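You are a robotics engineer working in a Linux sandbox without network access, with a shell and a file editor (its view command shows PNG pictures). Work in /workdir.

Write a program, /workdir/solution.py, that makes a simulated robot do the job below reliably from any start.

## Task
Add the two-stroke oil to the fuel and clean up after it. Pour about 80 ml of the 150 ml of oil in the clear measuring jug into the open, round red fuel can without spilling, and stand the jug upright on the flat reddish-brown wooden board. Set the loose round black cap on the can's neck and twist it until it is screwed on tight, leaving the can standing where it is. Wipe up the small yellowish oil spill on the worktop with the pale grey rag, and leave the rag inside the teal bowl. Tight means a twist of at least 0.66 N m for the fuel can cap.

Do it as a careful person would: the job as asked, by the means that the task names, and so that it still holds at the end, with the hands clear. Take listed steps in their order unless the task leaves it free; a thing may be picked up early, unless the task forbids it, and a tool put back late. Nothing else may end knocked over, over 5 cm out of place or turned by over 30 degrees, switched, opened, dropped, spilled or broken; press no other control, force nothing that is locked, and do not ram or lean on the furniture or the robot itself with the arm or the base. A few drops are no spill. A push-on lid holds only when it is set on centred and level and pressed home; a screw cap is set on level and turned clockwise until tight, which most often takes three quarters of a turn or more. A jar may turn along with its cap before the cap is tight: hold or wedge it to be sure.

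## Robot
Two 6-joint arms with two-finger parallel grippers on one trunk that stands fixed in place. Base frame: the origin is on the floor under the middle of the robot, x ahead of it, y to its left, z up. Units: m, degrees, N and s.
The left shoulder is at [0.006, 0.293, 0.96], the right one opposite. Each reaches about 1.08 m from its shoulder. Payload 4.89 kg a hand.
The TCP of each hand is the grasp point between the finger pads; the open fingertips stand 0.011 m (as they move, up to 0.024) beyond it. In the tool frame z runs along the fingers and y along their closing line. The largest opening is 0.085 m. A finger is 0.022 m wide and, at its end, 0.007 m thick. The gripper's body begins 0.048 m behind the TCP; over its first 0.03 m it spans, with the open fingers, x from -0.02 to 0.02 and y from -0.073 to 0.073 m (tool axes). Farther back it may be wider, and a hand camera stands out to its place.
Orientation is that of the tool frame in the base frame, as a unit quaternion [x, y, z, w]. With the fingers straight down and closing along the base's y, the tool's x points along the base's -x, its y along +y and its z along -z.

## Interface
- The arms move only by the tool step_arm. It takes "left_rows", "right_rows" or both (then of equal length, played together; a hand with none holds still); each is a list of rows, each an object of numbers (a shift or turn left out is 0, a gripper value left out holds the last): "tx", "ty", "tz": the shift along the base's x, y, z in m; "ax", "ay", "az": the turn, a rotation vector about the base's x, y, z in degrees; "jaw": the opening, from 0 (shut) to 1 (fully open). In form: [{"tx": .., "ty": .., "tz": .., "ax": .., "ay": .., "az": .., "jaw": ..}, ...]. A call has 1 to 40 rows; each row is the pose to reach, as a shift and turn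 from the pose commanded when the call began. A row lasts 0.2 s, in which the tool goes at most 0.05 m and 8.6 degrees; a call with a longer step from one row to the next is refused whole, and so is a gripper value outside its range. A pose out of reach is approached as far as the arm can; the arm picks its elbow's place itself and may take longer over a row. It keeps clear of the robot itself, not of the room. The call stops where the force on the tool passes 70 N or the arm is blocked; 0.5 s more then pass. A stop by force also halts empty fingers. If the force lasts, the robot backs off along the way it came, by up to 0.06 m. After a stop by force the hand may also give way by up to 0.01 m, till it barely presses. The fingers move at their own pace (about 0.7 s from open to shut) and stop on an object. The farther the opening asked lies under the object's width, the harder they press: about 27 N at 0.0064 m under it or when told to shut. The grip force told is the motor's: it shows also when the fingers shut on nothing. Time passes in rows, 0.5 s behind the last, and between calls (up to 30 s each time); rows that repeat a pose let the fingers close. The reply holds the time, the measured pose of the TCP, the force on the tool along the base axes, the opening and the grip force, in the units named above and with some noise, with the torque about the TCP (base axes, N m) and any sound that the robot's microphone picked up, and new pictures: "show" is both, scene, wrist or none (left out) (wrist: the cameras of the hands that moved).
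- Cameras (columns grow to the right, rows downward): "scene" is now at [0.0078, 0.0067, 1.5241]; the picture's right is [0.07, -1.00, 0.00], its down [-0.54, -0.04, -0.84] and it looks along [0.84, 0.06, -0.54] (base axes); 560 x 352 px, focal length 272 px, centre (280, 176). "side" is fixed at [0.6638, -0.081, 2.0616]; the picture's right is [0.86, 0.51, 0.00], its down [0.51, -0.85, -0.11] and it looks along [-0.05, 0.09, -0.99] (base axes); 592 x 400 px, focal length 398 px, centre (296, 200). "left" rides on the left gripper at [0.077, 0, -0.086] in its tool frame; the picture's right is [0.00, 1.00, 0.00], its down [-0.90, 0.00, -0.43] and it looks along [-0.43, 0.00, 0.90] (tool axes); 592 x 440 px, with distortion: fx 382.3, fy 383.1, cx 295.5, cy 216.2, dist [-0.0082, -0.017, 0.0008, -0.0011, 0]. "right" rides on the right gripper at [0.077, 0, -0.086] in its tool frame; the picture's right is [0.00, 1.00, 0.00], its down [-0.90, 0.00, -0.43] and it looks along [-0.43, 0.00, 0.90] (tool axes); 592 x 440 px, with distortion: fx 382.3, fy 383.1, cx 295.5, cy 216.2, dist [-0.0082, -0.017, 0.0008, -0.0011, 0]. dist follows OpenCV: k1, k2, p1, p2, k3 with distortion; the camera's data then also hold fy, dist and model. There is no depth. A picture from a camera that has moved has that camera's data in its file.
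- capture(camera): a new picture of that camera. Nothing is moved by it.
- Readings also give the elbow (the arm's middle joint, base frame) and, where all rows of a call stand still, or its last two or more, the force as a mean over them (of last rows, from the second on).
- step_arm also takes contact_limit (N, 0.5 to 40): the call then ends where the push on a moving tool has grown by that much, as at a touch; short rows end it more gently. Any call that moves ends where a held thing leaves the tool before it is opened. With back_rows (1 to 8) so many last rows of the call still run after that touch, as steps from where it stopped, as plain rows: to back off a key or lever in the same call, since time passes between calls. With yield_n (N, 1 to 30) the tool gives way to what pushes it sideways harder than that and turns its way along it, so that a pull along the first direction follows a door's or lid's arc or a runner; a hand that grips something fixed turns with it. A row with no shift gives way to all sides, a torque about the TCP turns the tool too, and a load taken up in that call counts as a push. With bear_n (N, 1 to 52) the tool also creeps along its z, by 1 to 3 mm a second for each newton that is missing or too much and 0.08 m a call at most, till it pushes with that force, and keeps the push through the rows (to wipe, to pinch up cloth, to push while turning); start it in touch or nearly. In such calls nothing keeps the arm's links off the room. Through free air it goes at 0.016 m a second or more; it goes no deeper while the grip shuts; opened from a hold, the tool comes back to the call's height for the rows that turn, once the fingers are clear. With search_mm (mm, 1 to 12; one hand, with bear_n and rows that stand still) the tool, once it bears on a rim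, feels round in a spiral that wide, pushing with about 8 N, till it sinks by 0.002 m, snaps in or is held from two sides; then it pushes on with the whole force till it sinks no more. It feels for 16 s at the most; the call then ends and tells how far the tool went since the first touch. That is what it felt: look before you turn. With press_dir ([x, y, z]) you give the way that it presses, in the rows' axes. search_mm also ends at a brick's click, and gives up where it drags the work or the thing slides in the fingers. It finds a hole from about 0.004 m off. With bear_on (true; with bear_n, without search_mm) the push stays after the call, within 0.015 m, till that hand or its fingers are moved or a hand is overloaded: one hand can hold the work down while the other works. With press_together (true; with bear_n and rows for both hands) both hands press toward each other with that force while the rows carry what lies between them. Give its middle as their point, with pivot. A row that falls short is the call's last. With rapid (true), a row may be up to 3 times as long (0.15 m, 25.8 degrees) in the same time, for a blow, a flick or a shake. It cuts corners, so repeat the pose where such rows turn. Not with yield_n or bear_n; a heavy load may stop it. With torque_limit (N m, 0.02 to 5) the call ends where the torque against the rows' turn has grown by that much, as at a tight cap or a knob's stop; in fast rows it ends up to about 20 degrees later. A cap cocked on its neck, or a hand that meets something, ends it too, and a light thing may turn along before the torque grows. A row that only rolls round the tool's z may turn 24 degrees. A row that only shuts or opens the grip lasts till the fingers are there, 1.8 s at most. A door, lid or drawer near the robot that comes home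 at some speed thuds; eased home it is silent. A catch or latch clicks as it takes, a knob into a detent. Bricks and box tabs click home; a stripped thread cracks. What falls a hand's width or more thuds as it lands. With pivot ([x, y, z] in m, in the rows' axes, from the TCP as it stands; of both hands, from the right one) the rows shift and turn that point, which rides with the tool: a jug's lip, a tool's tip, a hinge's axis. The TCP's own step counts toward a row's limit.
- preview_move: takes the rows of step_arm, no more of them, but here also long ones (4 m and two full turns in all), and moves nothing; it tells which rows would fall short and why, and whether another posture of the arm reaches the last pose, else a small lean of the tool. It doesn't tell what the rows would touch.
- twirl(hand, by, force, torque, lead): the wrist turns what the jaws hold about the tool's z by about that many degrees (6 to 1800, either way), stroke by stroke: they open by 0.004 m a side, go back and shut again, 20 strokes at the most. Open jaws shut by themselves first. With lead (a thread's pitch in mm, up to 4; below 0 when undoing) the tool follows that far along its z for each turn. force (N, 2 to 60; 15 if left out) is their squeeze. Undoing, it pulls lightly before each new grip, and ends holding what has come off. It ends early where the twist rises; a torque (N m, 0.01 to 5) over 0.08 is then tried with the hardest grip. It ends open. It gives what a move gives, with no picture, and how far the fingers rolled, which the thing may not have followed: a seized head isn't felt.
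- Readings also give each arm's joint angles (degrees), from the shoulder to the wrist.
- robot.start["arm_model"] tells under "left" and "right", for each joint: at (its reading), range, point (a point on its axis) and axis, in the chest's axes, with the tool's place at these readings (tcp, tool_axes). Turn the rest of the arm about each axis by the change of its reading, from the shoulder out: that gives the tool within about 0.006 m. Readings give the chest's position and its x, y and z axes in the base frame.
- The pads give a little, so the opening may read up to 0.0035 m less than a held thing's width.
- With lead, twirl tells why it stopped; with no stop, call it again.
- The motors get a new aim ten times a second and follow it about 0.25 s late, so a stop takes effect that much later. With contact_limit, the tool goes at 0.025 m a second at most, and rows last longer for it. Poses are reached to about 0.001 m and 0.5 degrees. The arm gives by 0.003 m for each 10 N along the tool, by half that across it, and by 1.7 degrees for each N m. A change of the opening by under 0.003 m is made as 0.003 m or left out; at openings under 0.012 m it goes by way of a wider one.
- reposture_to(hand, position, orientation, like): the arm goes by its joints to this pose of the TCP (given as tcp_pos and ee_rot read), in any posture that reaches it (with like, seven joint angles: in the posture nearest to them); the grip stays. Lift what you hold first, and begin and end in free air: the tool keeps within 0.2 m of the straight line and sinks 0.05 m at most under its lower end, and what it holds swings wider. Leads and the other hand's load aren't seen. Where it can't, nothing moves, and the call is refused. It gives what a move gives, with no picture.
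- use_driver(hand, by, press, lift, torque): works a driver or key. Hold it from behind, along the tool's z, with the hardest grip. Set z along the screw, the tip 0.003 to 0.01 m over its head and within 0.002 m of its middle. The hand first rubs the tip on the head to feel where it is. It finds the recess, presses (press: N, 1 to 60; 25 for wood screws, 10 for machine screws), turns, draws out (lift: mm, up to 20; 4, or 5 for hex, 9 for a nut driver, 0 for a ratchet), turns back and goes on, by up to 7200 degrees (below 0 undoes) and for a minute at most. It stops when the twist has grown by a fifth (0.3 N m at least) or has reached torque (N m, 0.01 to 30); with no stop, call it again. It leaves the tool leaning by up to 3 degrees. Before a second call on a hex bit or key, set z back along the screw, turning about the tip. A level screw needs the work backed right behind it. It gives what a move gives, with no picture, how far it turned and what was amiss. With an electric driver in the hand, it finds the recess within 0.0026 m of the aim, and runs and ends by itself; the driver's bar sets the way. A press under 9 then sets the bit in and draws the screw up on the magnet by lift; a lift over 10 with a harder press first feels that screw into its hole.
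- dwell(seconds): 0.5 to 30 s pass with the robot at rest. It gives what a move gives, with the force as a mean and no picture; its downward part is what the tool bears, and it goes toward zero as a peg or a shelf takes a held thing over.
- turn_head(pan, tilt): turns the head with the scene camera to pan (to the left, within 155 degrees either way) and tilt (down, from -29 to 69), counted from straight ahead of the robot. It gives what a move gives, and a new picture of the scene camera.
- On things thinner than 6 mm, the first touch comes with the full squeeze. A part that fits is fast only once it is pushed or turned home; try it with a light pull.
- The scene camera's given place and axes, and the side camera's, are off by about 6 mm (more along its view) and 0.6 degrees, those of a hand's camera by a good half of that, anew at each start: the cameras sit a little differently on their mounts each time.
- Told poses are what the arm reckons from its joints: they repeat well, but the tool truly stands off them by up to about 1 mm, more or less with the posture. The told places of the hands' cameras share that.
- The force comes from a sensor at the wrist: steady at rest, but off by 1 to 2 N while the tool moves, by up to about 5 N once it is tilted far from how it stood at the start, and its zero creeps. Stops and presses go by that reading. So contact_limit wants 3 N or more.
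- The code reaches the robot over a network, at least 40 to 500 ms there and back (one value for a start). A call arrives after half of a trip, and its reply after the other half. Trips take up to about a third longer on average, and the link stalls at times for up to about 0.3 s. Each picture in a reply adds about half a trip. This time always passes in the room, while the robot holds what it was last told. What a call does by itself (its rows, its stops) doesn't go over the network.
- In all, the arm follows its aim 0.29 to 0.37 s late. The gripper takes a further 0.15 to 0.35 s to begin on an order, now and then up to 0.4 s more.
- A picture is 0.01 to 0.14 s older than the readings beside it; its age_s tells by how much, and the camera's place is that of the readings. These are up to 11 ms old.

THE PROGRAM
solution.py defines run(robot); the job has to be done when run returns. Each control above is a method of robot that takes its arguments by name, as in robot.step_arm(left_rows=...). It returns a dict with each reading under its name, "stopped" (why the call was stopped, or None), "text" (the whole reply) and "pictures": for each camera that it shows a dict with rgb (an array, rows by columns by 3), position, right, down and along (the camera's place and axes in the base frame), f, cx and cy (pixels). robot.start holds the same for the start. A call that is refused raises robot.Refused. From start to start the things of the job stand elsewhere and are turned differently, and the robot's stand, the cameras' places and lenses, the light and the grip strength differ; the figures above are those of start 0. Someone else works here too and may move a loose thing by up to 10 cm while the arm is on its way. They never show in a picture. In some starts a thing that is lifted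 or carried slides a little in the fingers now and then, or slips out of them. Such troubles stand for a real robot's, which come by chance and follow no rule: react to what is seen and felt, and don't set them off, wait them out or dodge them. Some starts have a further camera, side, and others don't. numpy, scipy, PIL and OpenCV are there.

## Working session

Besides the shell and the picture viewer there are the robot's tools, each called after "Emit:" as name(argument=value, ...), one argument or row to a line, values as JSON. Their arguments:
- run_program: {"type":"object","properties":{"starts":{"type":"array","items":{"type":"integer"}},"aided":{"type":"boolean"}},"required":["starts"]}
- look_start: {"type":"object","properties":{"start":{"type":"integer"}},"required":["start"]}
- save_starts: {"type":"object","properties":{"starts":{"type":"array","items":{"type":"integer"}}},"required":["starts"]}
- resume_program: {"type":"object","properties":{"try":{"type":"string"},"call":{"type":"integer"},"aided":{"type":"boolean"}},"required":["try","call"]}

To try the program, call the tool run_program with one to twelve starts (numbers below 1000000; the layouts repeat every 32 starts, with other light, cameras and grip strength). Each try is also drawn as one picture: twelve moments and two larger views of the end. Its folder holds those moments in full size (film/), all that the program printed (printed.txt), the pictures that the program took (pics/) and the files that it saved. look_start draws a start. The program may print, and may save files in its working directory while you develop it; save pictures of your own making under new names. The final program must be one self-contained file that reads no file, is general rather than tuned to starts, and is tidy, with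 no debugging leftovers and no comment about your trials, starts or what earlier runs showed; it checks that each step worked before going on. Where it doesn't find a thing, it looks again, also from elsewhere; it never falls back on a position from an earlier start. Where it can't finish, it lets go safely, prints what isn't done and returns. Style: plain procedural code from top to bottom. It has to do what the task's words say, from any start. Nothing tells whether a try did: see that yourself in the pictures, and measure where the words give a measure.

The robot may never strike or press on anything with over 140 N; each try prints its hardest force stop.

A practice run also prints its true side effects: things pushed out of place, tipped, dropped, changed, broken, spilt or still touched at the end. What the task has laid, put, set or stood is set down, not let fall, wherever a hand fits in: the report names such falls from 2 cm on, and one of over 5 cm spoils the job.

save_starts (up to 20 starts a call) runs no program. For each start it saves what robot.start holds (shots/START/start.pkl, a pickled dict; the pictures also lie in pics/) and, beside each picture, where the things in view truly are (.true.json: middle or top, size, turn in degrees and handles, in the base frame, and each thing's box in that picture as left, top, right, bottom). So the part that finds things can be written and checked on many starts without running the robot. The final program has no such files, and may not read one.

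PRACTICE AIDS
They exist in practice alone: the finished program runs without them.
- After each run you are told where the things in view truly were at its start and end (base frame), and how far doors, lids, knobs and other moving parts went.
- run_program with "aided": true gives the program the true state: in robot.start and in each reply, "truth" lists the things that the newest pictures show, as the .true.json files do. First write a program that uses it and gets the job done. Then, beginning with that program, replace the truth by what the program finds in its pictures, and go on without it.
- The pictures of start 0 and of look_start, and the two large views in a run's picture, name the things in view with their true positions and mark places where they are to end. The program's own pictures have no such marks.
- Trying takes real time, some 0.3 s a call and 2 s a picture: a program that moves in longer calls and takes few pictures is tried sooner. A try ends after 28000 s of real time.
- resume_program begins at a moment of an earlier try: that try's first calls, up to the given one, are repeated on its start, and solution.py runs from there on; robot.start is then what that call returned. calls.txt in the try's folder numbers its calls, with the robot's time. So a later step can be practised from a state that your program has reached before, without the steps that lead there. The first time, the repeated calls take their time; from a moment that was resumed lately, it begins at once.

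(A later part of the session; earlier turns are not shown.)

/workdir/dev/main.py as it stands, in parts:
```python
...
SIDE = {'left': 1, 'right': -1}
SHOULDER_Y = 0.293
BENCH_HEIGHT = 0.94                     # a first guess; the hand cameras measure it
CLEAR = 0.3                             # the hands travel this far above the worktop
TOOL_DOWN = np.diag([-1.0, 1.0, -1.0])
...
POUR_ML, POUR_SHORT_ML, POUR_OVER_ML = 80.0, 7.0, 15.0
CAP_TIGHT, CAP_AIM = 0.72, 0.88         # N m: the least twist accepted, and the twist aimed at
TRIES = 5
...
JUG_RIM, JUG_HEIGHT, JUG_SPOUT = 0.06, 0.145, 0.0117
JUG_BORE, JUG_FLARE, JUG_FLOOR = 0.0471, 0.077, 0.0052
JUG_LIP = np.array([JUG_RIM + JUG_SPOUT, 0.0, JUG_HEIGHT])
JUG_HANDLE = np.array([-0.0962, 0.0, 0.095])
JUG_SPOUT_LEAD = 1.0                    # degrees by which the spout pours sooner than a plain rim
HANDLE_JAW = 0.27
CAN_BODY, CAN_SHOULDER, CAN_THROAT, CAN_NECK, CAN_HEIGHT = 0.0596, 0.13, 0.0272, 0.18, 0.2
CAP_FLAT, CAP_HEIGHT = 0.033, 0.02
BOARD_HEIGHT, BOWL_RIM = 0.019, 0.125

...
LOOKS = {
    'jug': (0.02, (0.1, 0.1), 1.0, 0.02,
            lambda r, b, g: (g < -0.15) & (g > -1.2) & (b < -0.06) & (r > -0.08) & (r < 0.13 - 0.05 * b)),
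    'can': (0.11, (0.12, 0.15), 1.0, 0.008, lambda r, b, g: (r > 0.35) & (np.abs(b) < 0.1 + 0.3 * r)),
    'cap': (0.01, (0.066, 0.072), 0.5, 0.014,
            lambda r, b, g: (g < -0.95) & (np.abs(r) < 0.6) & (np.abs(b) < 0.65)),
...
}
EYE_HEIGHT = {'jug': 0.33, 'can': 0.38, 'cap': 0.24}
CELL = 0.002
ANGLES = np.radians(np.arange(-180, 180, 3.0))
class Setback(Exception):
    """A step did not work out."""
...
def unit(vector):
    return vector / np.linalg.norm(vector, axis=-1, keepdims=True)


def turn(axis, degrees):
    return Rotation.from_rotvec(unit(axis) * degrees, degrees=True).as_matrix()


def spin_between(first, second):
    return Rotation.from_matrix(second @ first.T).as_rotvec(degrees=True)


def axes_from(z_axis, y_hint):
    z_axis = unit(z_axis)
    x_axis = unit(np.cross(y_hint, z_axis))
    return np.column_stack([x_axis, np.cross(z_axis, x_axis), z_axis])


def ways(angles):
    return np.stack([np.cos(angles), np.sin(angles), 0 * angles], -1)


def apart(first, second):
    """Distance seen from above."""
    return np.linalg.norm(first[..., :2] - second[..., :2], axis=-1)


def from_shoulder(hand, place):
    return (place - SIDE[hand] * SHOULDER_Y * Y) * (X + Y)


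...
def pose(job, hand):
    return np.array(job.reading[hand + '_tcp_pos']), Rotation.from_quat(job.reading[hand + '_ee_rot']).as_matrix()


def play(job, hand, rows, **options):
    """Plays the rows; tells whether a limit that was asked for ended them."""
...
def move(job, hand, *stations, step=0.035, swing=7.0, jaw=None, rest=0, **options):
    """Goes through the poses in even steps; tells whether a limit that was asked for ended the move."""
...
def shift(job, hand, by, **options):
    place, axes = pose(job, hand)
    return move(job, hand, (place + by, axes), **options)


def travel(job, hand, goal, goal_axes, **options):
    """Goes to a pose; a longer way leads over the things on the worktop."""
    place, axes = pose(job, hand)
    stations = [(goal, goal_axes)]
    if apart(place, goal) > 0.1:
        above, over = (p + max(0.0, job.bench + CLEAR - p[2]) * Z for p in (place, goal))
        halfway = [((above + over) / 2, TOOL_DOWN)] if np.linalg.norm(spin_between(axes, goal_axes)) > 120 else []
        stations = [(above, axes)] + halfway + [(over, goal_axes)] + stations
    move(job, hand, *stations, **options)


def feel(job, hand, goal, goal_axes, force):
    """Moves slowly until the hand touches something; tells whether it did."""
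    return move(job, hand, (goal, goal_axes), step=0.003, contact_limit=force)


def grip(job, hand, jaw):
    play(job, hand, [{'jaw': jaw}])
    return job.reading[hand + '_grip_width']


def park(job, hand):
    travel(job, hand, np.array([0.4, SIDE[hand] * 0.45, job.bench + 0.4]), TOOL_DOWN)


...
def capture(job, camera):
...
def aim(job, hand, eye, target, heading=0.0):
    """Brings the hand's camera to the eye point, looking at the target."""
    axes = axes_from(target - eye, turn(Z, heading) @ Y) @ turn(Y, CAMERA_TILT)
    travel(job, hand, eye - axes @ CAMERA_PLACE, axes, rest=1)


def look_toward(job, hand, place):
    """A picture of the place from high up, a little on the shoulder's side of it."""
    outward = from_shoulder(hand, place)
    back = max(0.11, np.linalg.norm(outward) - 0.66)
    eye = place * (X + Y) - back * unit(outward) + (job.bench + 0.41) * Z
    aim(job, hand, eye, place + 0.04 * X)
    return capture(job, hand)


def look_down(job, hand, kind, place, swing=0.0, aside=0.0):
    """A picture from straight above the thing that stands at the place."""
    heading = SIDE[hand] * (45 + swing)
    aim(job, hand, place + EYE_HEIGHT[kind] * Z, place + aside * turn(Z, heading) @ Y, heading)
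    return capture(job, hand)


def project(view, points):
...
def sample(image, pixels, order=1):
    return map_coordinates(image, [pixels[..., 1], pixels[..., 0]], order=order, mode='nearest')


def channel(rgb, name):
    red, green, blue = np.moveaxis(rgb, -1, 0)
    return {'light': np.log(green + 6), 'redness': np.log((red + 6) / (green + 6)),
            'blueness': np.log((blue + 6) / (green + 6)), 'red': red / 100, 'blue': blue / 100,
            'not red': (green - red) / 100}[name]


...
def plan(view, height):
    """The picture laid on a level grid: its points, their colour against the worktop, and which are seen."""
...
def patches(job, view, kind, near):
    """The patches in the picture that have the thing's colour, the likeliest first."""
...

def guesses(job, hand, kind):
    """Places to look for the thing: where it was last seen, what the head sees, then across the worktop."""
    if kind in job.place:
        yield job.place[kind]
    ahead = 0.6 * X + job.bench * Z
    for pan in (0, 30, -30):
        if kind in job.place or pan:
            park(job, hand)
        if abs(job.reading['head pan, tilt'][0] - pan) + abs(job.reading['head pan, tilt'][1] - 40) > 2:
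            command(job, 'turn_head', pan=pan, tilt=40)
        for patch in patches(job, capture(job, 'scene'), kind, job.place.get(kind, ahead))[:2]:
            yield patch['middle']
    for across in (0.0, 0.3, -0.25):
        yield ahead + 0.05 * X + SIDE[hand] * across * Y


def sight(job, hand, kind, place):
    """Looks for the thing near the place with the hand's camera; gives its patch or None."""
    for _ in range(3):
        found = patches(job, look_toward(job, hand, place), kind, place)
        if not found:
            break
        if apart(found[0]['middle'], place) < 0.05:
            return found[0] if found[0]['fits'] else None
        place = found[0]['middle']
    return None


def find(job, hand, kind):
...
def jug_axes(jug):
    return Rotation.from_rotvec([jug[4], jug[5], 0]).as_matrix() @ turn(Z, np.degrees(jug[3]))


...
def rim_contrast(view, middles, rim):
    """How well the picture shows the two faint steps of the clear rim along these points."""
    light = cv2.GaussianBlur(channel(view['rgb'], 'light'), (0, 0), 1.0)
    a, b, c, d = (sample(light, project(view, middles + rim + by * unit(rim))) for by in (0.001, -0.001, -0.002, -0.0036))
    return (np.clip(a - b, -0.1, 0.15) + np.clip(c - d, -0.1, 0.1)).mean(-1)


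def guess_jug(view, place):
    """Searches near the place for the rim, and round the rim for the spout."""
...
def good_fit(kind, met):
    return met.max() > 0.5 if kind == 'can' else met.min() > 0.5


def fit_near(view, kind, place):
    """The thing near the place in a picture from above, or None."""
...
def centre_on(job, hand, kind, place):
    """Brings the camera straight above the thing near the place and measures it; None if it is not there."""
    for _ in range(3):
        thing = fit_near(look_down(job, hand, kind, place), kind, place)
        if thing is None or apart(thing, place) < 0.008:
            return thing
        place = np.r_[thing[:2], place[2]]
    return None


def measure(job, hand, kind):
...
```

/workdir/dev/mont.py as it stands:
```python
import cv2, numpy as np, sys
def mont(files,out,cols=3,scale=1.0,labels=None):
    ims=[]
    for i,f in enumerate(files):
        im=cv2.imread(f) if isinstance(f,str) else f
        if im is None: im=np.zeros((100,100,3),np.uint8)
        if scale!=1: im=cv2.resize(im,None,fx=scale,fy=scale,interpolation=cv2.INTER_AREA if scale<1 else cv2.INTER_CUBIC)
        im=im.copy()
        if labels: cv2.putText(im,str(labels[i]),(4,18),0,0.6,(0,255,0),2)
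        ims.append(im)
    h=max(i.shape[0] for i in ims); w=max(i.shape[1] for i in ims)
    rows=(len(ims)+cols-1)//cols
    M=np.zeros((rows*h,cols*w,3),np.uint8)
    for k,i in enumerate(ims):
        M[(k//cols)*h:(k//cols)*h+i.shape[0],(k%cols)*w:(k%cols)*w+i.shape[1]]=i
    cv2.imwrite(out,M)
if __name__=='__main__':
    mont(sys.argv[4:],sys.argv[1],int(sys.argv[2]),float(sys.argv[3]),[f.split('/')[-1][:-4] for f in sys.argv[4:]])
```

```bash
cd /workdir/dev; python3 - <<'EOF'
s=open('main.py').read()
s=s.replace("CLEAR = 0.3                             #","CLEAR = 0.34                            #")
s=s.replace("EYE_HEIGHT = {'jug': 0.33, 'can': 0.38, 'cap': 0.24}\n","")
s=s.replace("CAP_FLAT, CAP_HEIGHT = 0.033, 0.02\n","CAP_FLAT, CAP_HEIGHT, CAP_SEAT = 0.033, 0.02, 0.203\n")
a=s.index("def travel("); b=s.index("def feel(")
s=s[:a]+'''def travel(job, hand, goal, goal_axes, **options):
    """Goes to a pose. A longer way leads over the things, a wide turn by way of the hand's middle position."""
    place, axes = pose(job, hand)
    floor = job.bench + CLEAR if apart(place, goal) > 0.1 else 0.0
    above, over = (p + max(0.0, floor - p[2]) * Z for p in (place, goal))
    halfway = [((above + over) / 2, TOOL_DOWN)] if np.linalg.norm(spin_between(axes, goal_axes)) > 120 else []
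    move(job, hand, (above, axes), *halfway, (over, goal_axes), (goal, goal_axes), **options)


'''+s[b:]
s=s.replace("return move(job, hand, (goal, goal_axes), step=0.003, contact_limit=force)","return move(job, hand, (goal, goal_axes), step=0.004, contact_limit=force)")
s=s.replace('''    heading = SIDE[hand] * (45 + swing)
    aim(job, hand, place + EYE_HEIGHT[kind] * Z, place + aside * turn(Z, heading) @ Y, heading)
''','''    beyond = max(0.0, np.linalg.norm(from_shoulder(hand, place)) - 0.62)
    heading = SIDE[hand] * min(45 + 500 * beyond + swing, 135)
    eye = place + 0.33 * Z if kind == 'jug' else at_height(place, job.bench + 0.38)
    aim(job, hand, eye, place + aside * turn(Z, heading) @ Y, heading)
''')
s=s.replace('''def from_shoulder(hand, place):
    return (place - SIDE[hand] * SHOULDER_Y * Y) * (X + Y)
''','''def at_height(place, height):
    return np.array([place[0], place[1], height])


def from_shoulder(hand, place):
    return at_height(place, 0.0) - SIDE[hand] * SHOULDER_Y * Y
''')
s=s.replace("eye = place * (X + Y) - back * unit(outward) + (job.bench + 0.41) * Z","eye = at_height(place, job.bench + 0.41) - back * unit(outward)")
s=s.replace("place = np.r_[thing[:2], place[2]]","place = at_height(thing, place[2])")
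a=s.index("def guesses("); b=s.index("def sight(")
s=s[:a]+'''def survey(job, pan):
    command(job, 'turn_head', pan=pan, tilt=40)
    return capture(job, 'scene')


def guesses(job, hand, kind):
    """Places to look for the thing: where it was last seen, where the head sees its like, across the worktop."""
    ahead = np.array([0.62, 0.0, job.bench])
    if kind in job.place:
        yield job.place[kind]
    else:
        yield from (patch['middle'] for patch in patches(job, job.overview, kind, ahead)[:2])
    for pan in (0, 30, -30):
        park(job, hand)
        yield from (patch['middle'] for patch in patches(job, survey(job, pan), kind, job.place.get(kind, ahead))[:2])
    for across in (0.0, 0.3, -0.25):
        yield ahead + SIDE[hand] * across * Y


'''+s[b:]
s=s.replace("return met.max() > 0.5 if kind == 'can' else met.min() > 0.5","return met.min() > 0.5 if kind == 'jug' else met.max() > 0.35")
s+='''
# ---------------------------------------------------------------- the jug

def oil_ml(level):
    """The oil in the upright jug when it stands at this level."""
    bottom, top = (JUG_BORE + JUG_FLARE * height for height in (JUG_FLOOR, level))
    return 1e6 * np.pi * (top ** 3 - bottom ** 3) / (3 * JUG_FLARE)


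def tilt_keeping(ml):
    """The tilt at which so much oil stays behind the rim."""
    heights = np.linspace(JUG_FLOOR, JUG_HEIGHT, 300)
    radii = JUG_BORE + JUG_FLARE * heights

    def kept(degrees):
        edge = np.clip((radii[-1] - (JUG_HEIGHT - heights) / np.tan(np.radians(degrees))) / radii, -1, 1)
        return 1e6 * np.mean(radii ** 2 * (np.arccos(edge) - edge * np.sqrt(1 - edge ** 2))) * (JUG_HEIGHT - JUG_FLOOR)

    return brentq(lambda degrees: kept(degrees) - np.clip(ml, 1.0, 1000.0), 5.0, 90.0)


def note_hold(job, foot, axes):
    """Notes where the jug sits in the right hand."""
    place, tool = pose(job, 'right')
    job.hold = (tool.T @ (foot - place), tool.T @ axes)


def tool_for(job, foot, axes):
    """The right hand's pose that puts the jug it holds at this pose."""
    tool = axes @ job.hold[1].T
    return foot - tool @ job.hold[0], tool


def jug_across(job, degrees=0.0):
    """The upright jug's axes when the hand that holds it points ahead, or so far to the left of that."""
    return turn(Z, degrees + 90 * np.sign(job.hold[1][1, 0]))


def take_jug(job):
    """Takes the handle's bar from the side, one finger between it and the jug, while the left camera watches."""
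    jug = measure(job, 'left', 'jug')
    job.jug_axes = axes = turn(Z, np.degrees(jug[3]))
    side = np.sign(from_shoulder('right', jug) @ -axes[:, 1])
    tool = axes @ turn(-Y, 3) @ axes_from(-side * Y - np.tan(np.radians(25)) * Z, side * X)
    handle = jug[:3] + axes @ JUG_HANDLE - 0.009 * tool[:, 2]
    travel(job, 'right', handle - 0.16 * tool[:, 2] + 0.06 * Z, tool, jaw=HANDLE_JAW)
    for gap in (0.055, 0.0):
        if move(job, 'right', (handle - gap * tool[:, 2], tool), step=0.005, contact_limit=6):
            raise Setback('the hand met something on its way to the handle')
        again = fit_near(capture(job, 'left'), 'jug', jug[:3])
        if again is None or apart(again[:3] + jug_axes(again) @ JUG_HANDLE, jug[:3] + axes @ JUG_HANDLE) > 0.004:
            raise Setback('the jug has been moved')
    width = grip(job, 'right', 0.0)
    note_hold(job, jug[:3], axes)
    job.load['right'] = 'jug'
    if not 0.006 < width < 0.015:
        raise Setback('the fingers have not got the handle')
    shift(job, 'right', 0.03 * Z, step=0.008)


def gauge(job):
    """Holds the jug upright under the left camera, notes how it sits in the hand, and gives the oil in it."""
    foot = job.place['jug'] + 0.03 * Z
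    for _ in range(4):
        travel(job, 'right', *tool_for(job, foot, job.jug_axes), step=0.025)
        jug = fit_near(look_down(job, 'left', 'jug', foot), 'jug', foot)
        if jug is None:
            break
        note_hold(job, jug[:3], jug_axes(jug))
        if abs(np.degrees(np.arcsin(-job.hold[1][2, 2])) - 25) > 12:
            raise Setback('the jug has slid in the fingers')
        if np.linalg.norm(jug[:3] - foot) < 0.002 and np.degrees(np.hypot(jug[4], jug[5])) < 0.8:
            return oil_ml(jug[6])
    raise Setback('the oil in the jug cannot be gauged')


def can_in_place(view, can):
    """Whether the picture is red all along the inside of the can's expected outline."""
    red = cv2.morphologyEx((channel(view['rgb'], 'redness') > 0.65).astype(np.uint8), cv2.MORPH_CLOSE, np.ones((9, 9)))
    rings = [can + height * Z + (CAN_BODY - 0.007) * ways(ANGLES) for height in (0.012, 0.06, CAN_SHOULDER - 0.01)]
    return sample(red, project(view, np.array(rings)), 0).mean() > 0.93


def tip_jug(job, degrees):
    """Tips the jug over the can's mouth, turning it about its lip, and rights it when the oil has run."""
    can, upright = job.place['can'], jug_across(job)

    def tipped(angle):
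        axes, away = upright @ turn(Y, angle), max(0.0, 1 - angle / 54)
        lip = at_height(can, job.bench + CAN_HEIGHT + 0.02 + 0.17 * away) - (0.004 + 0.025 * away) * upright[:, 0]
        return tool_for(job, lip - axes @ JUG_LIP, axes)

    eye = np.array([0.47, max(can[1], job.place['jug'][1]) + 0.32, job.bench + 0.36])
    aim(job, 'left', eye, can + 0.14 * Z + 0.06 * X)
    travel(job, 'right', *tipped(0), step=0.025)
    if not can_in_place(capture(job, 'left'), can):
        raise Setback('the can has been moved')
    first_drops = min(tilt_keeping(job.oil) - 4, degrees - 2)
    try:
        move(job, 'right', *[tipped(angle) for angle in np.linspace(2, first_drops, 30)], rest=2)
        move(job, 'right', *[tipped(angle) for angle in np.r_[np.arange(first_drops, degrees, 0.4), degrees]])
        command(job, 'dwell', seconds=4)
    finally:
        if 'right' in job.load:
            reached = np.degrees(np.arccos((pose(job, 'right')[1] @ job.hold[1])[2, 2]))
            move(job, 'right', *[tipped(angle) for angle in np.linspace(reached, 0, 36)[1:]])


def set_jug_down(job, foot, axes):
    """Stands the jug down, and draws the fingers out level from under the top of its handle."""
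    goal, tool = tool_for(job, foot, axes)
    travel(job, 'right', goal + 0.03 * Z, tool, step=0.025)
    move(job, 'right', (goal - 0.025 * Z, tool), step=0.002, contact_limit=7)
    job.place['jug'] = foot
    grip(job, 'right', HANDLE_JAW)
    del job.load['right']
    shift(job, 'right', -0.012 * Z, step=0.004, contact_limit=5)
    shift(job, 'right', -0.06 * unit(at_height(tool[:, 2], 0.0)), step=0.008)
    shift(job, 'right', 0.15 * Z - 0.04 * tool[:, 2])


def pour_oil(job):
    measure(job, 'right', 'can')
    park(job, 'right')
    take_jug(job)
    for _ in range(4):
        job.oil = gauge(job)
        job.full = job.full or job.oil
        poured = job.full - job.oil
        if poured > POUR_ML - POUR_SHORT_ML:
            print(f'Poured {poured:.0f} ml of {job.full:.0f} ml.')
            if poured > POUR_ML + POUR_OVER_ML:
                print('That is more than was asked for.')
            return
        lead = JUG_SPOUT_LEAD if job.tipped is None else tilt_keeping(job.oil) - job.tipped
        degrees = tilt_keeping(job.full - POUR_ML) - lead
        tip_jug(job, degrees)
        job.tipped = degrees
    raise Setback('too little oil has run')


def stand_jug(job):
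    if 'right' not in job.load:
        take_jug(job)
        gauge(job)
    foot = find(job, 'left', 'board')['middle'] + BOARD_HEIGHT * Z
    park(job, 'left')

    def room(axes):
        place, tool = tool_for(job, foot, axes)
        return min(0.18, apart(place - np.linspace(0, 0.35, 15)[:, None] * tool[:, 2], job.place['can']).min())

    set_jug_down(job, foot, max((jug_across(job, degrees) for degrees in (15, 0, 30, -15, 45, -30, 60)), key=room))
    jug = centre_on(job, 'right', 'jug', foot)
    if jug is None or apart(jug, foot) > 0.025 or np.degrees(np.hypot(jug[4], jug[5])) > 4:
        raise Setback('the jug does not stand on the board')


# ---------------------------------------------------------------- the cap

def hold_can(job):
    """Takes the can's neck from the side with the left hand, so that it cannot turn."""
    neck = at_height(measure(job, 'left', 'can'), job.bench + CAN_HEIGHT - 0.016)
    forward = unit(from_shoulder('left', neck))
    tool = axes_from(forward - np.tan(np.radians(10)) * Z, np.cross(Z, forward))
    move(job, 'left', (neck - 0.12 * forward + 0.12 * Z, tool), (neck - 0.08 * tool[:, 2], tool), jaw=1.0)
    if feel(job, 'left', neck, tool, 6):
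        raise Setback('the hand met something on its way to the neck')
    job.load['left'] = 'can'
    if not 0.055 < grip(job, 'left', 0.0) < 0.072:
        raise Setback('the fingers have not got the neck')


def release_can(job):
    grip(job, 'left', 1.0)
    del job.load['left']
    shift(job, 'left', -0.1 * pose(job, 'left')[1][:, 2], step=0.015)


def grip_cap(job, top, flats, heading):
    """Grips the cap from above by two flats, with the hand turned about as far as the heading."""
    tool = turn(Z, heading + (np.degrees(flats) - heading + 15) % 30 - 15) @ TOOL_DOWN
    move(job, 'right', (at_height(top, job.bench + 0.29), TOOL_DOWN), (at_height(top, job.bench + 0.27), tool),
         (top + 0.025 * Z, tool), jaw=1.0)
    if feel(job, 'right', top, tool, 6) or not 0.058 < grip(job, 'right', 0.0) < 0.072:
        grip(job, 'right', 1.0)
        raise Setback('the fingers have not got the cap')
    return tool


def seat_cap(job, cap, seat):
    """Carries the cap to the neck and lets it settle level there."""
    top = at_height(cap, (seat[2] if apart(cap, seat) < 0.03 else job.bench) + CAP_HEIGHT)
    toward = seat - top
    tool = grip_cap(job, top, cap[3], np.clip(np.degrees(np.arctan2(toward[1], toward[0])), -110, 110))
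    job.load['right'] = 'cap'
    over = seat + (CAP_HEIGHT + 0.03) * Z
    move(job, 'right', (at_height(top, over[2]), tool), (over, tool), step=0.03, rest=1)
    if not move(job, 'right', (seat + (CAP_HEIGHT - 0.01) * Z, tool), step=0.002, contact_limit=5):
        raise Setback('the cap has not met the neck')
    grip(job, 'right', 1.0)
    del job.load['right']
    job.place['cap'] = seat
    shift(job, 'right', 0.05 * Z, step=0.015)


def twist(job, degrees, rate, **options):
    """Turns the cap clockwise under a light push, by so many degrees a row; gives the twist against it."""
    play(job, 'right', [{'az': -rate * (row + 1)} for row in range(round(degrees / rate))], bear_n=8, **options)
    return job.reading['right_ft_torque'][2]


def tighten_cap(job, cap, seat):
    flats = cap[3]
    for _ in range(4):
        start = grip_cap(job, seat + CAP_HEIGHT * Z, flats, 110)
        idle = job.reading['right_ft_torque'][2]
        turned = forced = most = torque = 0.0
        while turned < 200 and torque < CAP_AIM and forced < 16:
            before = pose(job, 'right')[1]
            if most < 0.25:
                torque = twist(job, 40, 2.0, torque_limit=0.25) - idle
            else:
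                torque = twist(job, 1.5, 0.5) - idle
                forced += 1.5
            most = max(most, torque)
            turned -= spin_between(before, pose(job, 'right')[1])[2]
        flats -= np.radians(turned)
        grip(job, 'right', 1.0)
        shift(job, 'right', 0.05 * Z, step=0.015)
        if most > CAP_TIGHT:
            print(f'Tightened the cap to {most:.2f} N m.')
            return
    raise Setback('the cap does not get tight')


def screw_cap_on(job):
    park(job, 'right')
    hold_can(job)
    seat = at_height(measure(job, 'right', 'can'), job.bench + CAP_SEAT)
    for _ in range(3):
        cap = measure(job, 'right', 'cap')
        if apart(cap, seat) < 0.003:
            break
        seat_cap(job, cap, seat)
    else:
        raise Setback('the cap does not sit in the middle of the neck')
    tighten_cap(job, cap, seat)
    cap = centre_on(job, 'right', 'cap', seat)
    if cap is None or apart(cap, seat) > 0.004:
        raise Setback('the cap does not sit right on the can')
    park(job, 'right')
    release_can(job)


# ---------------------------------------------------------------- the rag

def take_rag(job):
    """Presses the open fingers on the rag and pinches up a fold of it."""
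    cells = find(job, 'left', 'rag')['cells']
    middle = at_height(cells[apart(cells, cells.mean(0)).argmin()], job.bench)
    travel(job, 'left', middle + 0.07 * Z, TOOL_DOWN, jaw=0.8)
    feel(job, 'left', middle, TOOL_DOWN, 4)
    play(job, 'left', [{'jaw': 0.8}] * 4, bear_n=12)
    play(job, 'left', [{'jaw': 0.0}] * 8, bear_n=12)
    job.load['left'] = 'rag'
    move(job, 'left', (middle + 0.22 * Z, TOOL_DOWN), step=0.02)
    if job.reading['left_grip_width'] < 0.001:
        del job.load['left']
        raise Setback('the fingers have not got the rag')


def scrub(job, cells):
    """Presses the rag on the worktop and works it to and fro over the cells."""
    low, high = cells.min(0) - 0.008, cells.max(0) + 0.008
    lanes = np.linspace(low[1], high[1], int((high[1] - low[1]) / 0.02) + 2)
    corners = [(x, y) for index, y in enumerate(lanes) for x in (low[0], high[0])[::(-1) ** index]]
    middle = at_height((low + high) / 2, job.bench)
    travel(job, 'left', middle + 0.055 * Z, TOOL_DOWN, step=0.025)
    if not feel(job, 'left', middle - 0.005 * Z, TOOL_DOWN, 4):
        raise Setback('the rag has not met the worktop')
    height = pose(job, 'left')[0][2]
    move(job, 'left', *[(at_height(corner, height), TOOL_DOWN) for corner in corners + [middle]], step=0.015, bear_n=8)
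    move(job, 'left', (middle + 0.22 * Z, TOOL_DOWN), step=0.02)


def oil_left(job, cells):
    """The cells of oil that remain there, seen past the rag that hangs from the hand."""
    middle = at_height(cells.mean(0), job.bench)
    for side in (1, -1):
        view = look_toward(job, 'left', middle + side * 0.19 * Y)
        points, colour, seen = plan(view, job.bench)
        site = apart(points, middle) < apart(cells, middle).max() + 0.01
        hidden = ~seen | LOOKS['rag'][-1](*np.moveaxis(colour, -1, 0))
        if hidden[site].mean() < 0.05:
            near = [patch['cells'] for patch in patches(job, view, 'spill', middle) if apart(patch['middle'], middle) < 0.09]
            return np.concatenate(near) if near else None
    return cells


def wipe_spill(job):
    if job.spill is None:
        job.spill = find(job, 'left', 'spill')['cells']
    take_rag(job)
    for _ in range(3):
        scrub(job, job.spill)
        remains = oil_left(job, job.spill)
        if remains is None:
            return
        job.spill = remains
    raise Setback('some oil remains on the worktop')


def lay_down(job, hand, place):
    """Lowers what hangs from the fingers until it lies at the place, and lets go."""
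    travel(job, hand, place + 0.2 * Z, TOOL_DOWN, step=0.025)
    move(job, hand, (place + 0.075 * Z, TOOL_DOWN), step=0.015)
    feel(job, hand, place + 0.015 * Z, TOOL_DOWN, 3)
    grip(job, hand, 0.7 if job.load.pop(hand) == 'rag' else 1.0)
    shift(job, hand, 0.15 * Z, step=0.02)


def stow_rag(job):
    bowl = find(job, 'right', 'bowl')['middle']
    park(job, 'right')
    if 'left' not in job.load:
        take_rag(job)
    lay_down(job, 'left', bowl)
    job.place['rag'] = bowl
    grip(job, 'left', 1.0)
    bowl = find(job, 'left', 'bowl')['middle']
    if apart(find(job, 'left', 'rag')['cells'], bowl).max() > BOWL_RIM - 0.005:
        raise Setback('the rag does not lie inside the bowl')


# ---------------------------------------------------------------- the job

def let_go(job):
    """Puts down what the hands hold, where it came from, and takes them clear."""
    for hand in ('left', 'right'):
        load = job.load.get(hand)
        if load == 'can':
            release_can(job)
        elif load == 'jug':
            set_jug_down(job, job.place['jug'], job.jug_axes)
        elif load:
            lay_down(job, hand, job.place[load])
        else:
            if job.reading[hand + '_grip_width'] < 0.02:
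                grip(job, hand, HANDLE_JAW)
            shift(job, hand, -0.07 * pose(job, hand)[1][:, 2], step=0.015)
        park(job, hand)
        grip(job, hand, 1.0)


def attempt(job, step):
    """Runs a step, anew after each setback; tells whether it got done."""
    for _ in range(TRIES):
        try:
            step(job)
            return True
        except (Setback, job.robot.Refused) as trouble:
            print(f'Setback: {trouble}.')
        for _ in range(2):
            try:
                let_go(job)
                break
            except (Setback, job.robot.Refused) as trouble:
                print(f'Setback while letting go: {trouble}.')
    return False


def look_round(job):
    park(job, 'left')
    park(job, 'right')
    job.overview = survey(job, 0)


def withdraw(job):
    park(job, 'left')
    park(job, 'right')


def run(robot):
    job = SimpleNamespace(robot=robot, reading=robot.start, bench=BENCH_HEIGHT, mount={}, place={}, load={},
                          full=None, tipped=None, spill=None)
    steps = [(look_round, 'looking round'),
             (pour_oil, 'pouring the oil into the can'),
             (stand_jug, 'standing the jug on the board'),
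             (screw_cap_on, 'screwing the cap on'),
             (wipe_spill, 'wiping up the spill'),
             (stow_rag, 'leaving the rag in the bowl'),
             (withdraw, 'taking the hands clear')]
    for index, (step, _) in enumerate(steps):
        if not attempt(job, step):
            print('Not done: ' + '; '.join(name for _, name in steps[index:]) + '.')
            return
    print('All done.')
'''
open('main.py','w').write(s)
EOF
cat > log_tail.py <<'EOF'


# ======== dev logging tail ========
import pickle as _pk, functools as _ft, time as _time
np.set_printoptions(precision=4, suppress=True, linewidth=170)
_LOG = []
_VIEWS = []
def _say(*a):
    _LOG.append(' '.join(str(x) for x in a)); open('log.txt', 'w').write('\n'.join(_LOG) + '\n')
def _wrap(name, fmt):
    f = globals()[name]
    def g(*a, **k):
        try:
            r = f(*a, **k)
        except Exception as e:
            _say('%6.1f' % _J[0].reading['t'], name, 'RAISED', repr(e)[:200]); raise
        t = fmt(r, *a, **k)
        if t is not None: _say('%6.1f' % _J[0].reading['t'], name, t)
        return r
    globals()[name] = g
_J = [None]
_cmd = command
def command(job, name, **k):
    _J[0] = job; r = _cmd(job, name, **k)
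    if r.get('stopped'): _say('%6.1f' % r['t'], '  stop', r['stopped'][:110], [(h, np.array(r[h + '_tcp_pos'])) for h in SIDE if h + '_rows' in k])
    ex = [l for l in r['text'].split('\n') if any(w in l.lower() for w in ('sound', 'heard', 'short', 'reach')) and l != r.get('stopped')]
    if ex: _say('%6.1f' % r['t'], '  text', ex[0][:200])
    return r
def _truth(job, n):
    for t in job.reading.get('truth', []):
        if t['name'] == n and 'centre' in t: return (t['centre'], t.get('yaw'), t.get('tilt'))
    return ''
_N = dict(jug='measuring jug', can='fuel can', cap='fuel can cap', rag='shop rag', board='cedar plaque', bowl='water pan', spill='')
def _keep(r, job, camera):
    _VIEWS.append(dict(r, rgb=r['rgb'].astype(np.uint8), t=job.reading['t'], bench=job.bench))
    _pk.dump(_VIEWS[-1], open('v%03d.pkl' % (len(_VIEWS) - 1), 'wb'))
_wrap('capture', _keep)
_wrap('fit', lambda r, views, kind, g, s, reaches, *a: '%s v%d %s met %s %s' % (kind, len(_VIEWS) - 1, r[0], r[2].min(0).round(2), _truth(_J[0], _N[kind])) if len(reaches) > 1 else None)
_wrap('calibrate', lambda r, job, hand, *a: '%s %s bench %.4f' % (hand, job.mount[hand], job.bench))
_wrap('sight', lambda r, job, hand, kind, place: '%s %s v%d %s -> %s' % (hand, kind, len(_VIEWS) - 1, place, r and (r['middle'], round(r['doubt'], 2))))
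_wrap('gauge', lambda r, job: '%.1f ml, pitch %.1f' % (r, np.degrees(np.arcsin(-job.hold[1][2, 2]))))
_wrap('grip', lambda r, job, hand, jaw: '%s %.4f F %.1f' % (hand, r, job.reading[hand + '_grasp_force']) if jaw == 0 else None)
_wrap('twist', lambda r, job, *a, **k: '%.2f z %.4f yaw %.1f w %.4f' % (r, pose(job, 'right')[0][2], spin_between(TOOL_DOWN, pose(job, 'right')[1])[2], job.reading['right_grip_width']))
_wrap('can_in_place', lambda r, *a: '%s v%d' % (r, len(_VIEWS) - 1))
_wrap('oil_left', lambda r, *a: '%s v%d' % (None if r is None else len(r), len(_VIEWS) - 1))
_wrap('tip_jug', lambda r, job, d: '%.2f' % d)
_wrap('take_rag', lambda r, job: '%.4f' % job.reading['left_grip_width'])
for _n in ('take_jug', 'set_jug_down', 'hold_can', 'seat_cap', 'pour_oil', 'stand_jug', 'screw_cap_on', 'wipe_spill', 'stow_rag', 'let_go'):
    _wrap(_n, lambda r, *a, **k: 'ok')
EOF
cat > build.sh <<'EOF'
#!/bin/bash
# usage: build.sh [tail files]
cd /workdir/dev; cat main.py "$@" > ../solution.py; python3 -m py_compile ../solution.py && echo built
EOF
chmod +x build.sh; ./build.sh log_tail.py; python3 -m pyflakes main.py 2>&1 | head
```

```text
built
python3.13: No module named pyflakes
```

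Emit:
run_program(
  starts=[5],
  aided=true,
)

```text
start 5: the program ran to its end; ended at 258 s after 112 calls; force stops 0; side effects: none; picture: runs/013_start5/film.png
truly, at the start (base frame, m): measuring jug middle [0.54, 0.055, 1.012], turned -90.0 degrees; fuel can middle [0.57, -0.15, 1.04], turned -90.0 degrees; cedar plaque middle [0.77, -0.21, 0.949], turned -90.0 degrees; shop rag middle [0.747, 0.353, 0.944], its own corners [[0.68, 0.423, 0.941], [0.678, 0.416, 0.942], [0.679, 0.412, 0.944], [0.688, 0.417, 0.946]], 29% lying open; water pan top [0.8, 0.09, 0.944], turned -90.0 degrees
truly, at the end (base frame, m): measuring jug middle [0.54, 0.055, 1.012], turned -90.0 degrees; fuel can middle [0.57, -0.15, 1.04], turned -90.0 degrees; cedar plaque middle [0.77, -0.21, 0.949], turned -90.0 degrees; shop rag middle [0.747, 0.353, 0.944], its own corners [[0.68, 0.423, 0.941], [0.678, 0.416, 0.942], [0.679, 0.412, 0.944], [0.688, 0.417, 0.946]], 29% lying open; water pan top [0.8, 0.09, 0.944], turned -90.0 degrees; fuel can cap middle [0.55, -0.33, 0.95], turned -90.0 degrees
truly, parts that move: drill chuck wheel turns from 0 (shut) to 360 (open) degrees: -0 at the start, -0 to -0 on the way, -0 at the end
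Setback: the jug has been moved.
Setback: the jug has been moved.
Setback: the jug has been moved.
Setback: the jug has been moved.
Setback: the jug has been moved.
Not done: pouring the oil into the can; standing the jug on the board; screwing the cap on; wiping up the spill; leaving the rag in the bowl; taking the hands clear.
```

```bash
cd /workdir/runs/013_start5; head -32 log.txt | cut -c1-210; ls | tr '\n' ' '
```

```text
  10.3 sight right can v1 [ 0.5792 -0.1639  0.94  ] -> (array([ 0.5583, -0.1349,  0.94  ]), np.float64(-0.14))
  13.4 fit can v2 [ 0.5663 -0.1468  0.9459] met [1.   0.92] ([0.57, -0.15, 1.04], -90.0, 0)
  15.1 fit can v3 [ 0.5665 -0.1466  0.9459] met [1.   0.88] ([0.57, -0.15, 1.04], -90.0, 0)
  30.4 fit can v8 [ 0.5701 -0.15    0.9404] met [0.92 0.86] ([0.57, -0.15, 1.04], -90.0, 0)
  30.4 calibrate right [ 0.0012  0.0054  0.0055  0.0012 -0.0035 -0.0033] bench 0.9404
  38.0 sight left jug v9 [0.536  0.072  0.9404] -> (array([0.5501, 0.0627, 0.9404]), np.float64(-0.82))
  41.1 fit jug v10 [ 0.5446  0.0714  0.9411  1.5688 -0.0026 -0.0042  0.0258] met [0.97 1.  ] ([0.54, 0.055, 1.012], -90.0, 0)
  43.0 fit jug v11 [ 0.5448  0.0715  0.9412  1.573  -0.0017 -0.0038  0.0258] met [1. 1.] ([0.54, 0.055, 1.012], -90.0, 0)
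  58.5 fit jug v16 [0.5403 0.0717 0.9404 1.5704 0.     0.     0.0257] met [0.94 0.99] ([0.54, 0.055, 1.012], -90.0, 0)
  58.5 calibrate left [ 0.002  -0.0025  0.0008  0.001   0.004   0.002 ] bench 0.9404
  70.8 fit jug v17 [ 0.5402  0.0719  0.9404  1.5716  0.0005 -0.0008  0.0256] met [0.96 1.  ] ([0.54, 0.055, 1.012], -90.0, 0)
  74.1 fit jug v18 [0.5211 0.0516 0.9258 1.9205 0.0063 0.0071 0.0175] met [0.38 0.38] ([0.54, 0.055, 1.012], -90.0, 0)
  74.1 take_jug RAISED Setback('the jug has been moved')
  74.1 pour_oil RAISED Setback('the jug has been moved')
  89.3 let_go ok
  93.0 fit can v19 [ 0.5698 -0.1501  0.9407] met [1.   0.92] ([0.57, -0.15, 1.04], -90.0, 0)
 101.0 fit jug v20 [ 0.5404  0.0717  0.9405  1.5774  0.0002 -0.0002  0.0257] met [1. 1.] ([0.54, 0.055, 1.012], -90.0, 0)
 113.0 fit jug v21 [0.5405 0.0718 0.9405 1.5736 0.0005 0.0001 0.0256] met [0.95 1.  ] ([0.54, 0.055, 1.012], -90.0, 0)
 116.3 fit jug v22 [ 0.5203  0.05    0.9272 -2.082  -0.0048  0.0036  0.0198] met [0.46 0.35] ([0.54, 0.055, 1.012], -90.0, 0)
 116.3 take_jug RAISED Setback('the jug has been moved')
 116.3 pour_oil RAISED Setback('the jug has been moved')
 131.5 let_go ok
 135.2 fit can v23 [ 0.5699 -0.1499  0.9406] met [1.   0.92] ([0.57, -0.15, 1.04], -90.0, 0)
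 143.1 fit jug v24 [ 0.5404  0.0717  0.9406  1.5743  0.0005 -0.0005  0.0258] met [0.98 1.  ] ([0.54, 0.055, 1.012], -90.0, 0)
 155.2 fit jug v25 [ 0.5405  0.0718  0.9405  1.5739  0.0005 -0.0001  0.0256] met [0.98 1.  ] ([0.54, 0.055, 1.012], -90.0, 0)
 158.4 fit jug v26 [ 0.5205  0.0507  0.9291  1.7669 -0.0116 -0.008   0.0184] met [0.39 0.46] ([0.54, 0.055, 1.012], -90.0, 0)
 158.4 take_jug RAISED Setback('the jug has been moved')
 158.4 pour_oil RAISED Setback('the jug has been moved')
 173.5 let_go ok
 177.2 fit can v27 [ 0.5701 -0.15    0.9401] met [1.  0.9] ([0.57, -0.15, 1.04], -90.0, 0)
 185.2 fit jug v28 [ 0.5405  0.0718  0.9404  1.578   0.0003 -0.0006  0.0257] met [1. 1.] ([0.54, 0.055, 1.012], -90.0, 0)
 197.1 fit jug v29 [ 0.5405  0.0718  0.9404  1.5787  0.0003 -0.0005  0.0256] met [1. 1.] ([0.54, 0.055, 1.012], -90.0, 0)
calls.txt film film.png log.txt pics printed.txt solution.py v000.pkl v001.pkl v002.pkl v003.pkl v004.pkl v005.pkl v006.pkl v007.pkl v008.pkl v009.pkl v010.pkl v011.pkl v012.pkl v013.pkl v014.pkl v015.pkl v016.pkl v017.pkl v018.pkl v019.pkl v020.pkl v021.pkl v022.pkl v023.pkl v024.pkl v025.pkl v026.pkl v027.pkl v028.pkl v029.pkl v030.pkl v031.pkl v032.pkl v033.pkl v034.pkl 
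```

```bash
cd /workdir/dev; cat > vw.py <<'EOF'
import pickle,sys,cv2,numpy as np
from mont import mont
def view(run,i):
    v=pickle.load(open(f'/workdir/runs/{run}/v{i:03d}.pkl','rb')); v['rgb']=v['rgb'].astype(np.float32); return v
if __name__=='__main__':
    run=sys.argv[1]; ids=[int(a) for a in sys.argv[4:]]
    mont([view(run,i)['rgb'].astype(np.uint8)[:,:,::-1] for i in ids],'/workdir/dev/m.png',int(sys.argv[2]),float(sys.argv[3]),ids)
EOF
python3 vw.py 013_start5 2 1 17 18
```

```text
(no output)
```

View /workdir/dev/m.png

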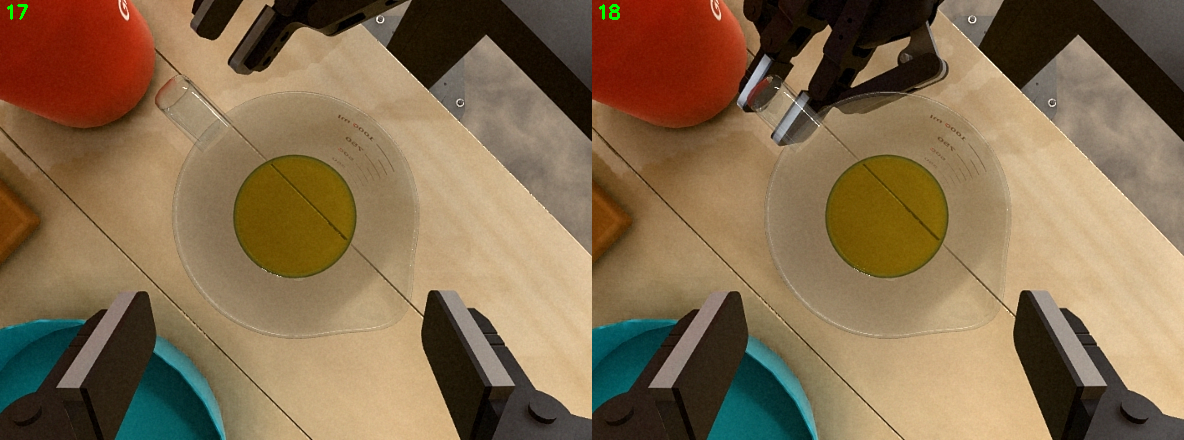

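```bash
cd /workdir/dev; cat > t8.py <<'EOF'
from main import *
from vw import view
import time
np.set_printoptions(precision=4,suppress=True,linewidth=170)
for i in (17,18):
    v=view('013_start5',i); place=np.array([0.5403,0.0717,0.9404]); m=place+JUG_HEIGHT*Z
    print('true',rim_contrast(v,m,JUG_RIM*ways(ANGLES[::3])),rim_contrast(v,m,JUG_RIM*ways(ANGLES)))
    for d in (.0005,.001,.0015): print(' off',d,rim_contrast(v,m+d*X,JUG_RIM*ways(ANGLES)),rim_contrast(v,m+3*d*Z,JUG_RIM*ways(ANGLES)))
    t=time.time(); g=guess_jug(v,place); print(g,rim_contrast(v,g[:3]+JUG_HEIGHT*Z,JUG_RIM*ways(ANGLES[::3])),rim_contrast(v,g[:3]+JUG_HEIGHT*Z,JUG_RIM*ways(ANGLES)),time.time()-t)
    light=cv2.GaussianBlur(channel(v['rgb'],'light'),(0,0),1.0)
    print(np.array([np.median(sample(light,project(v,m+(JUG_RIM+o)*ways(ANGLES)))-sample(light,project(v,m+(JUG_RIM+.002)*ways(ANGLES)))) for o in np.arange(-.006,.003,.0005)]).round(2))
EOF
python3 t8.py
```

```text
true 0.11074574 0.1132482
 off 0.0005 0.09420204 0.09952168
 off 0.001 0.058640584 0.05379665
 off 0.0015 0.034015585 0.016210983
[0.5398 0.0722 0.9414 1.5708 0.     0.     0.02  ] 0.11839167 0.11419633 0.27153968811035156
[-0.14 -0.14 -0.14 -0.13 -0.12 -0.11 -0.09 -0.07 -0.05 -0.06 -0.08 -0.07 -0.05 -0.01 -0.   -0.    0.    0.  ]
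true 0.025341088 0.03248444
 off 0.0005 0.017151166 0.025397968
 off 0.001 -0.010588283 0.009570768
 off 0.0015 -0.025743322 -0.018969323
[0.5218 0.0507 0.9264 1.885  0.     0.     0.02  ] 0.07350279 0.051448043 0.20413732528686523
[-0.05 -0.05 -0.04 -0.04 -0.03 -0.02 -0.01  0.01  0.01 -0.01 -0.04 -0.04 -0.03 -0.01 -0.01 -0.    0.    0.  ]
```

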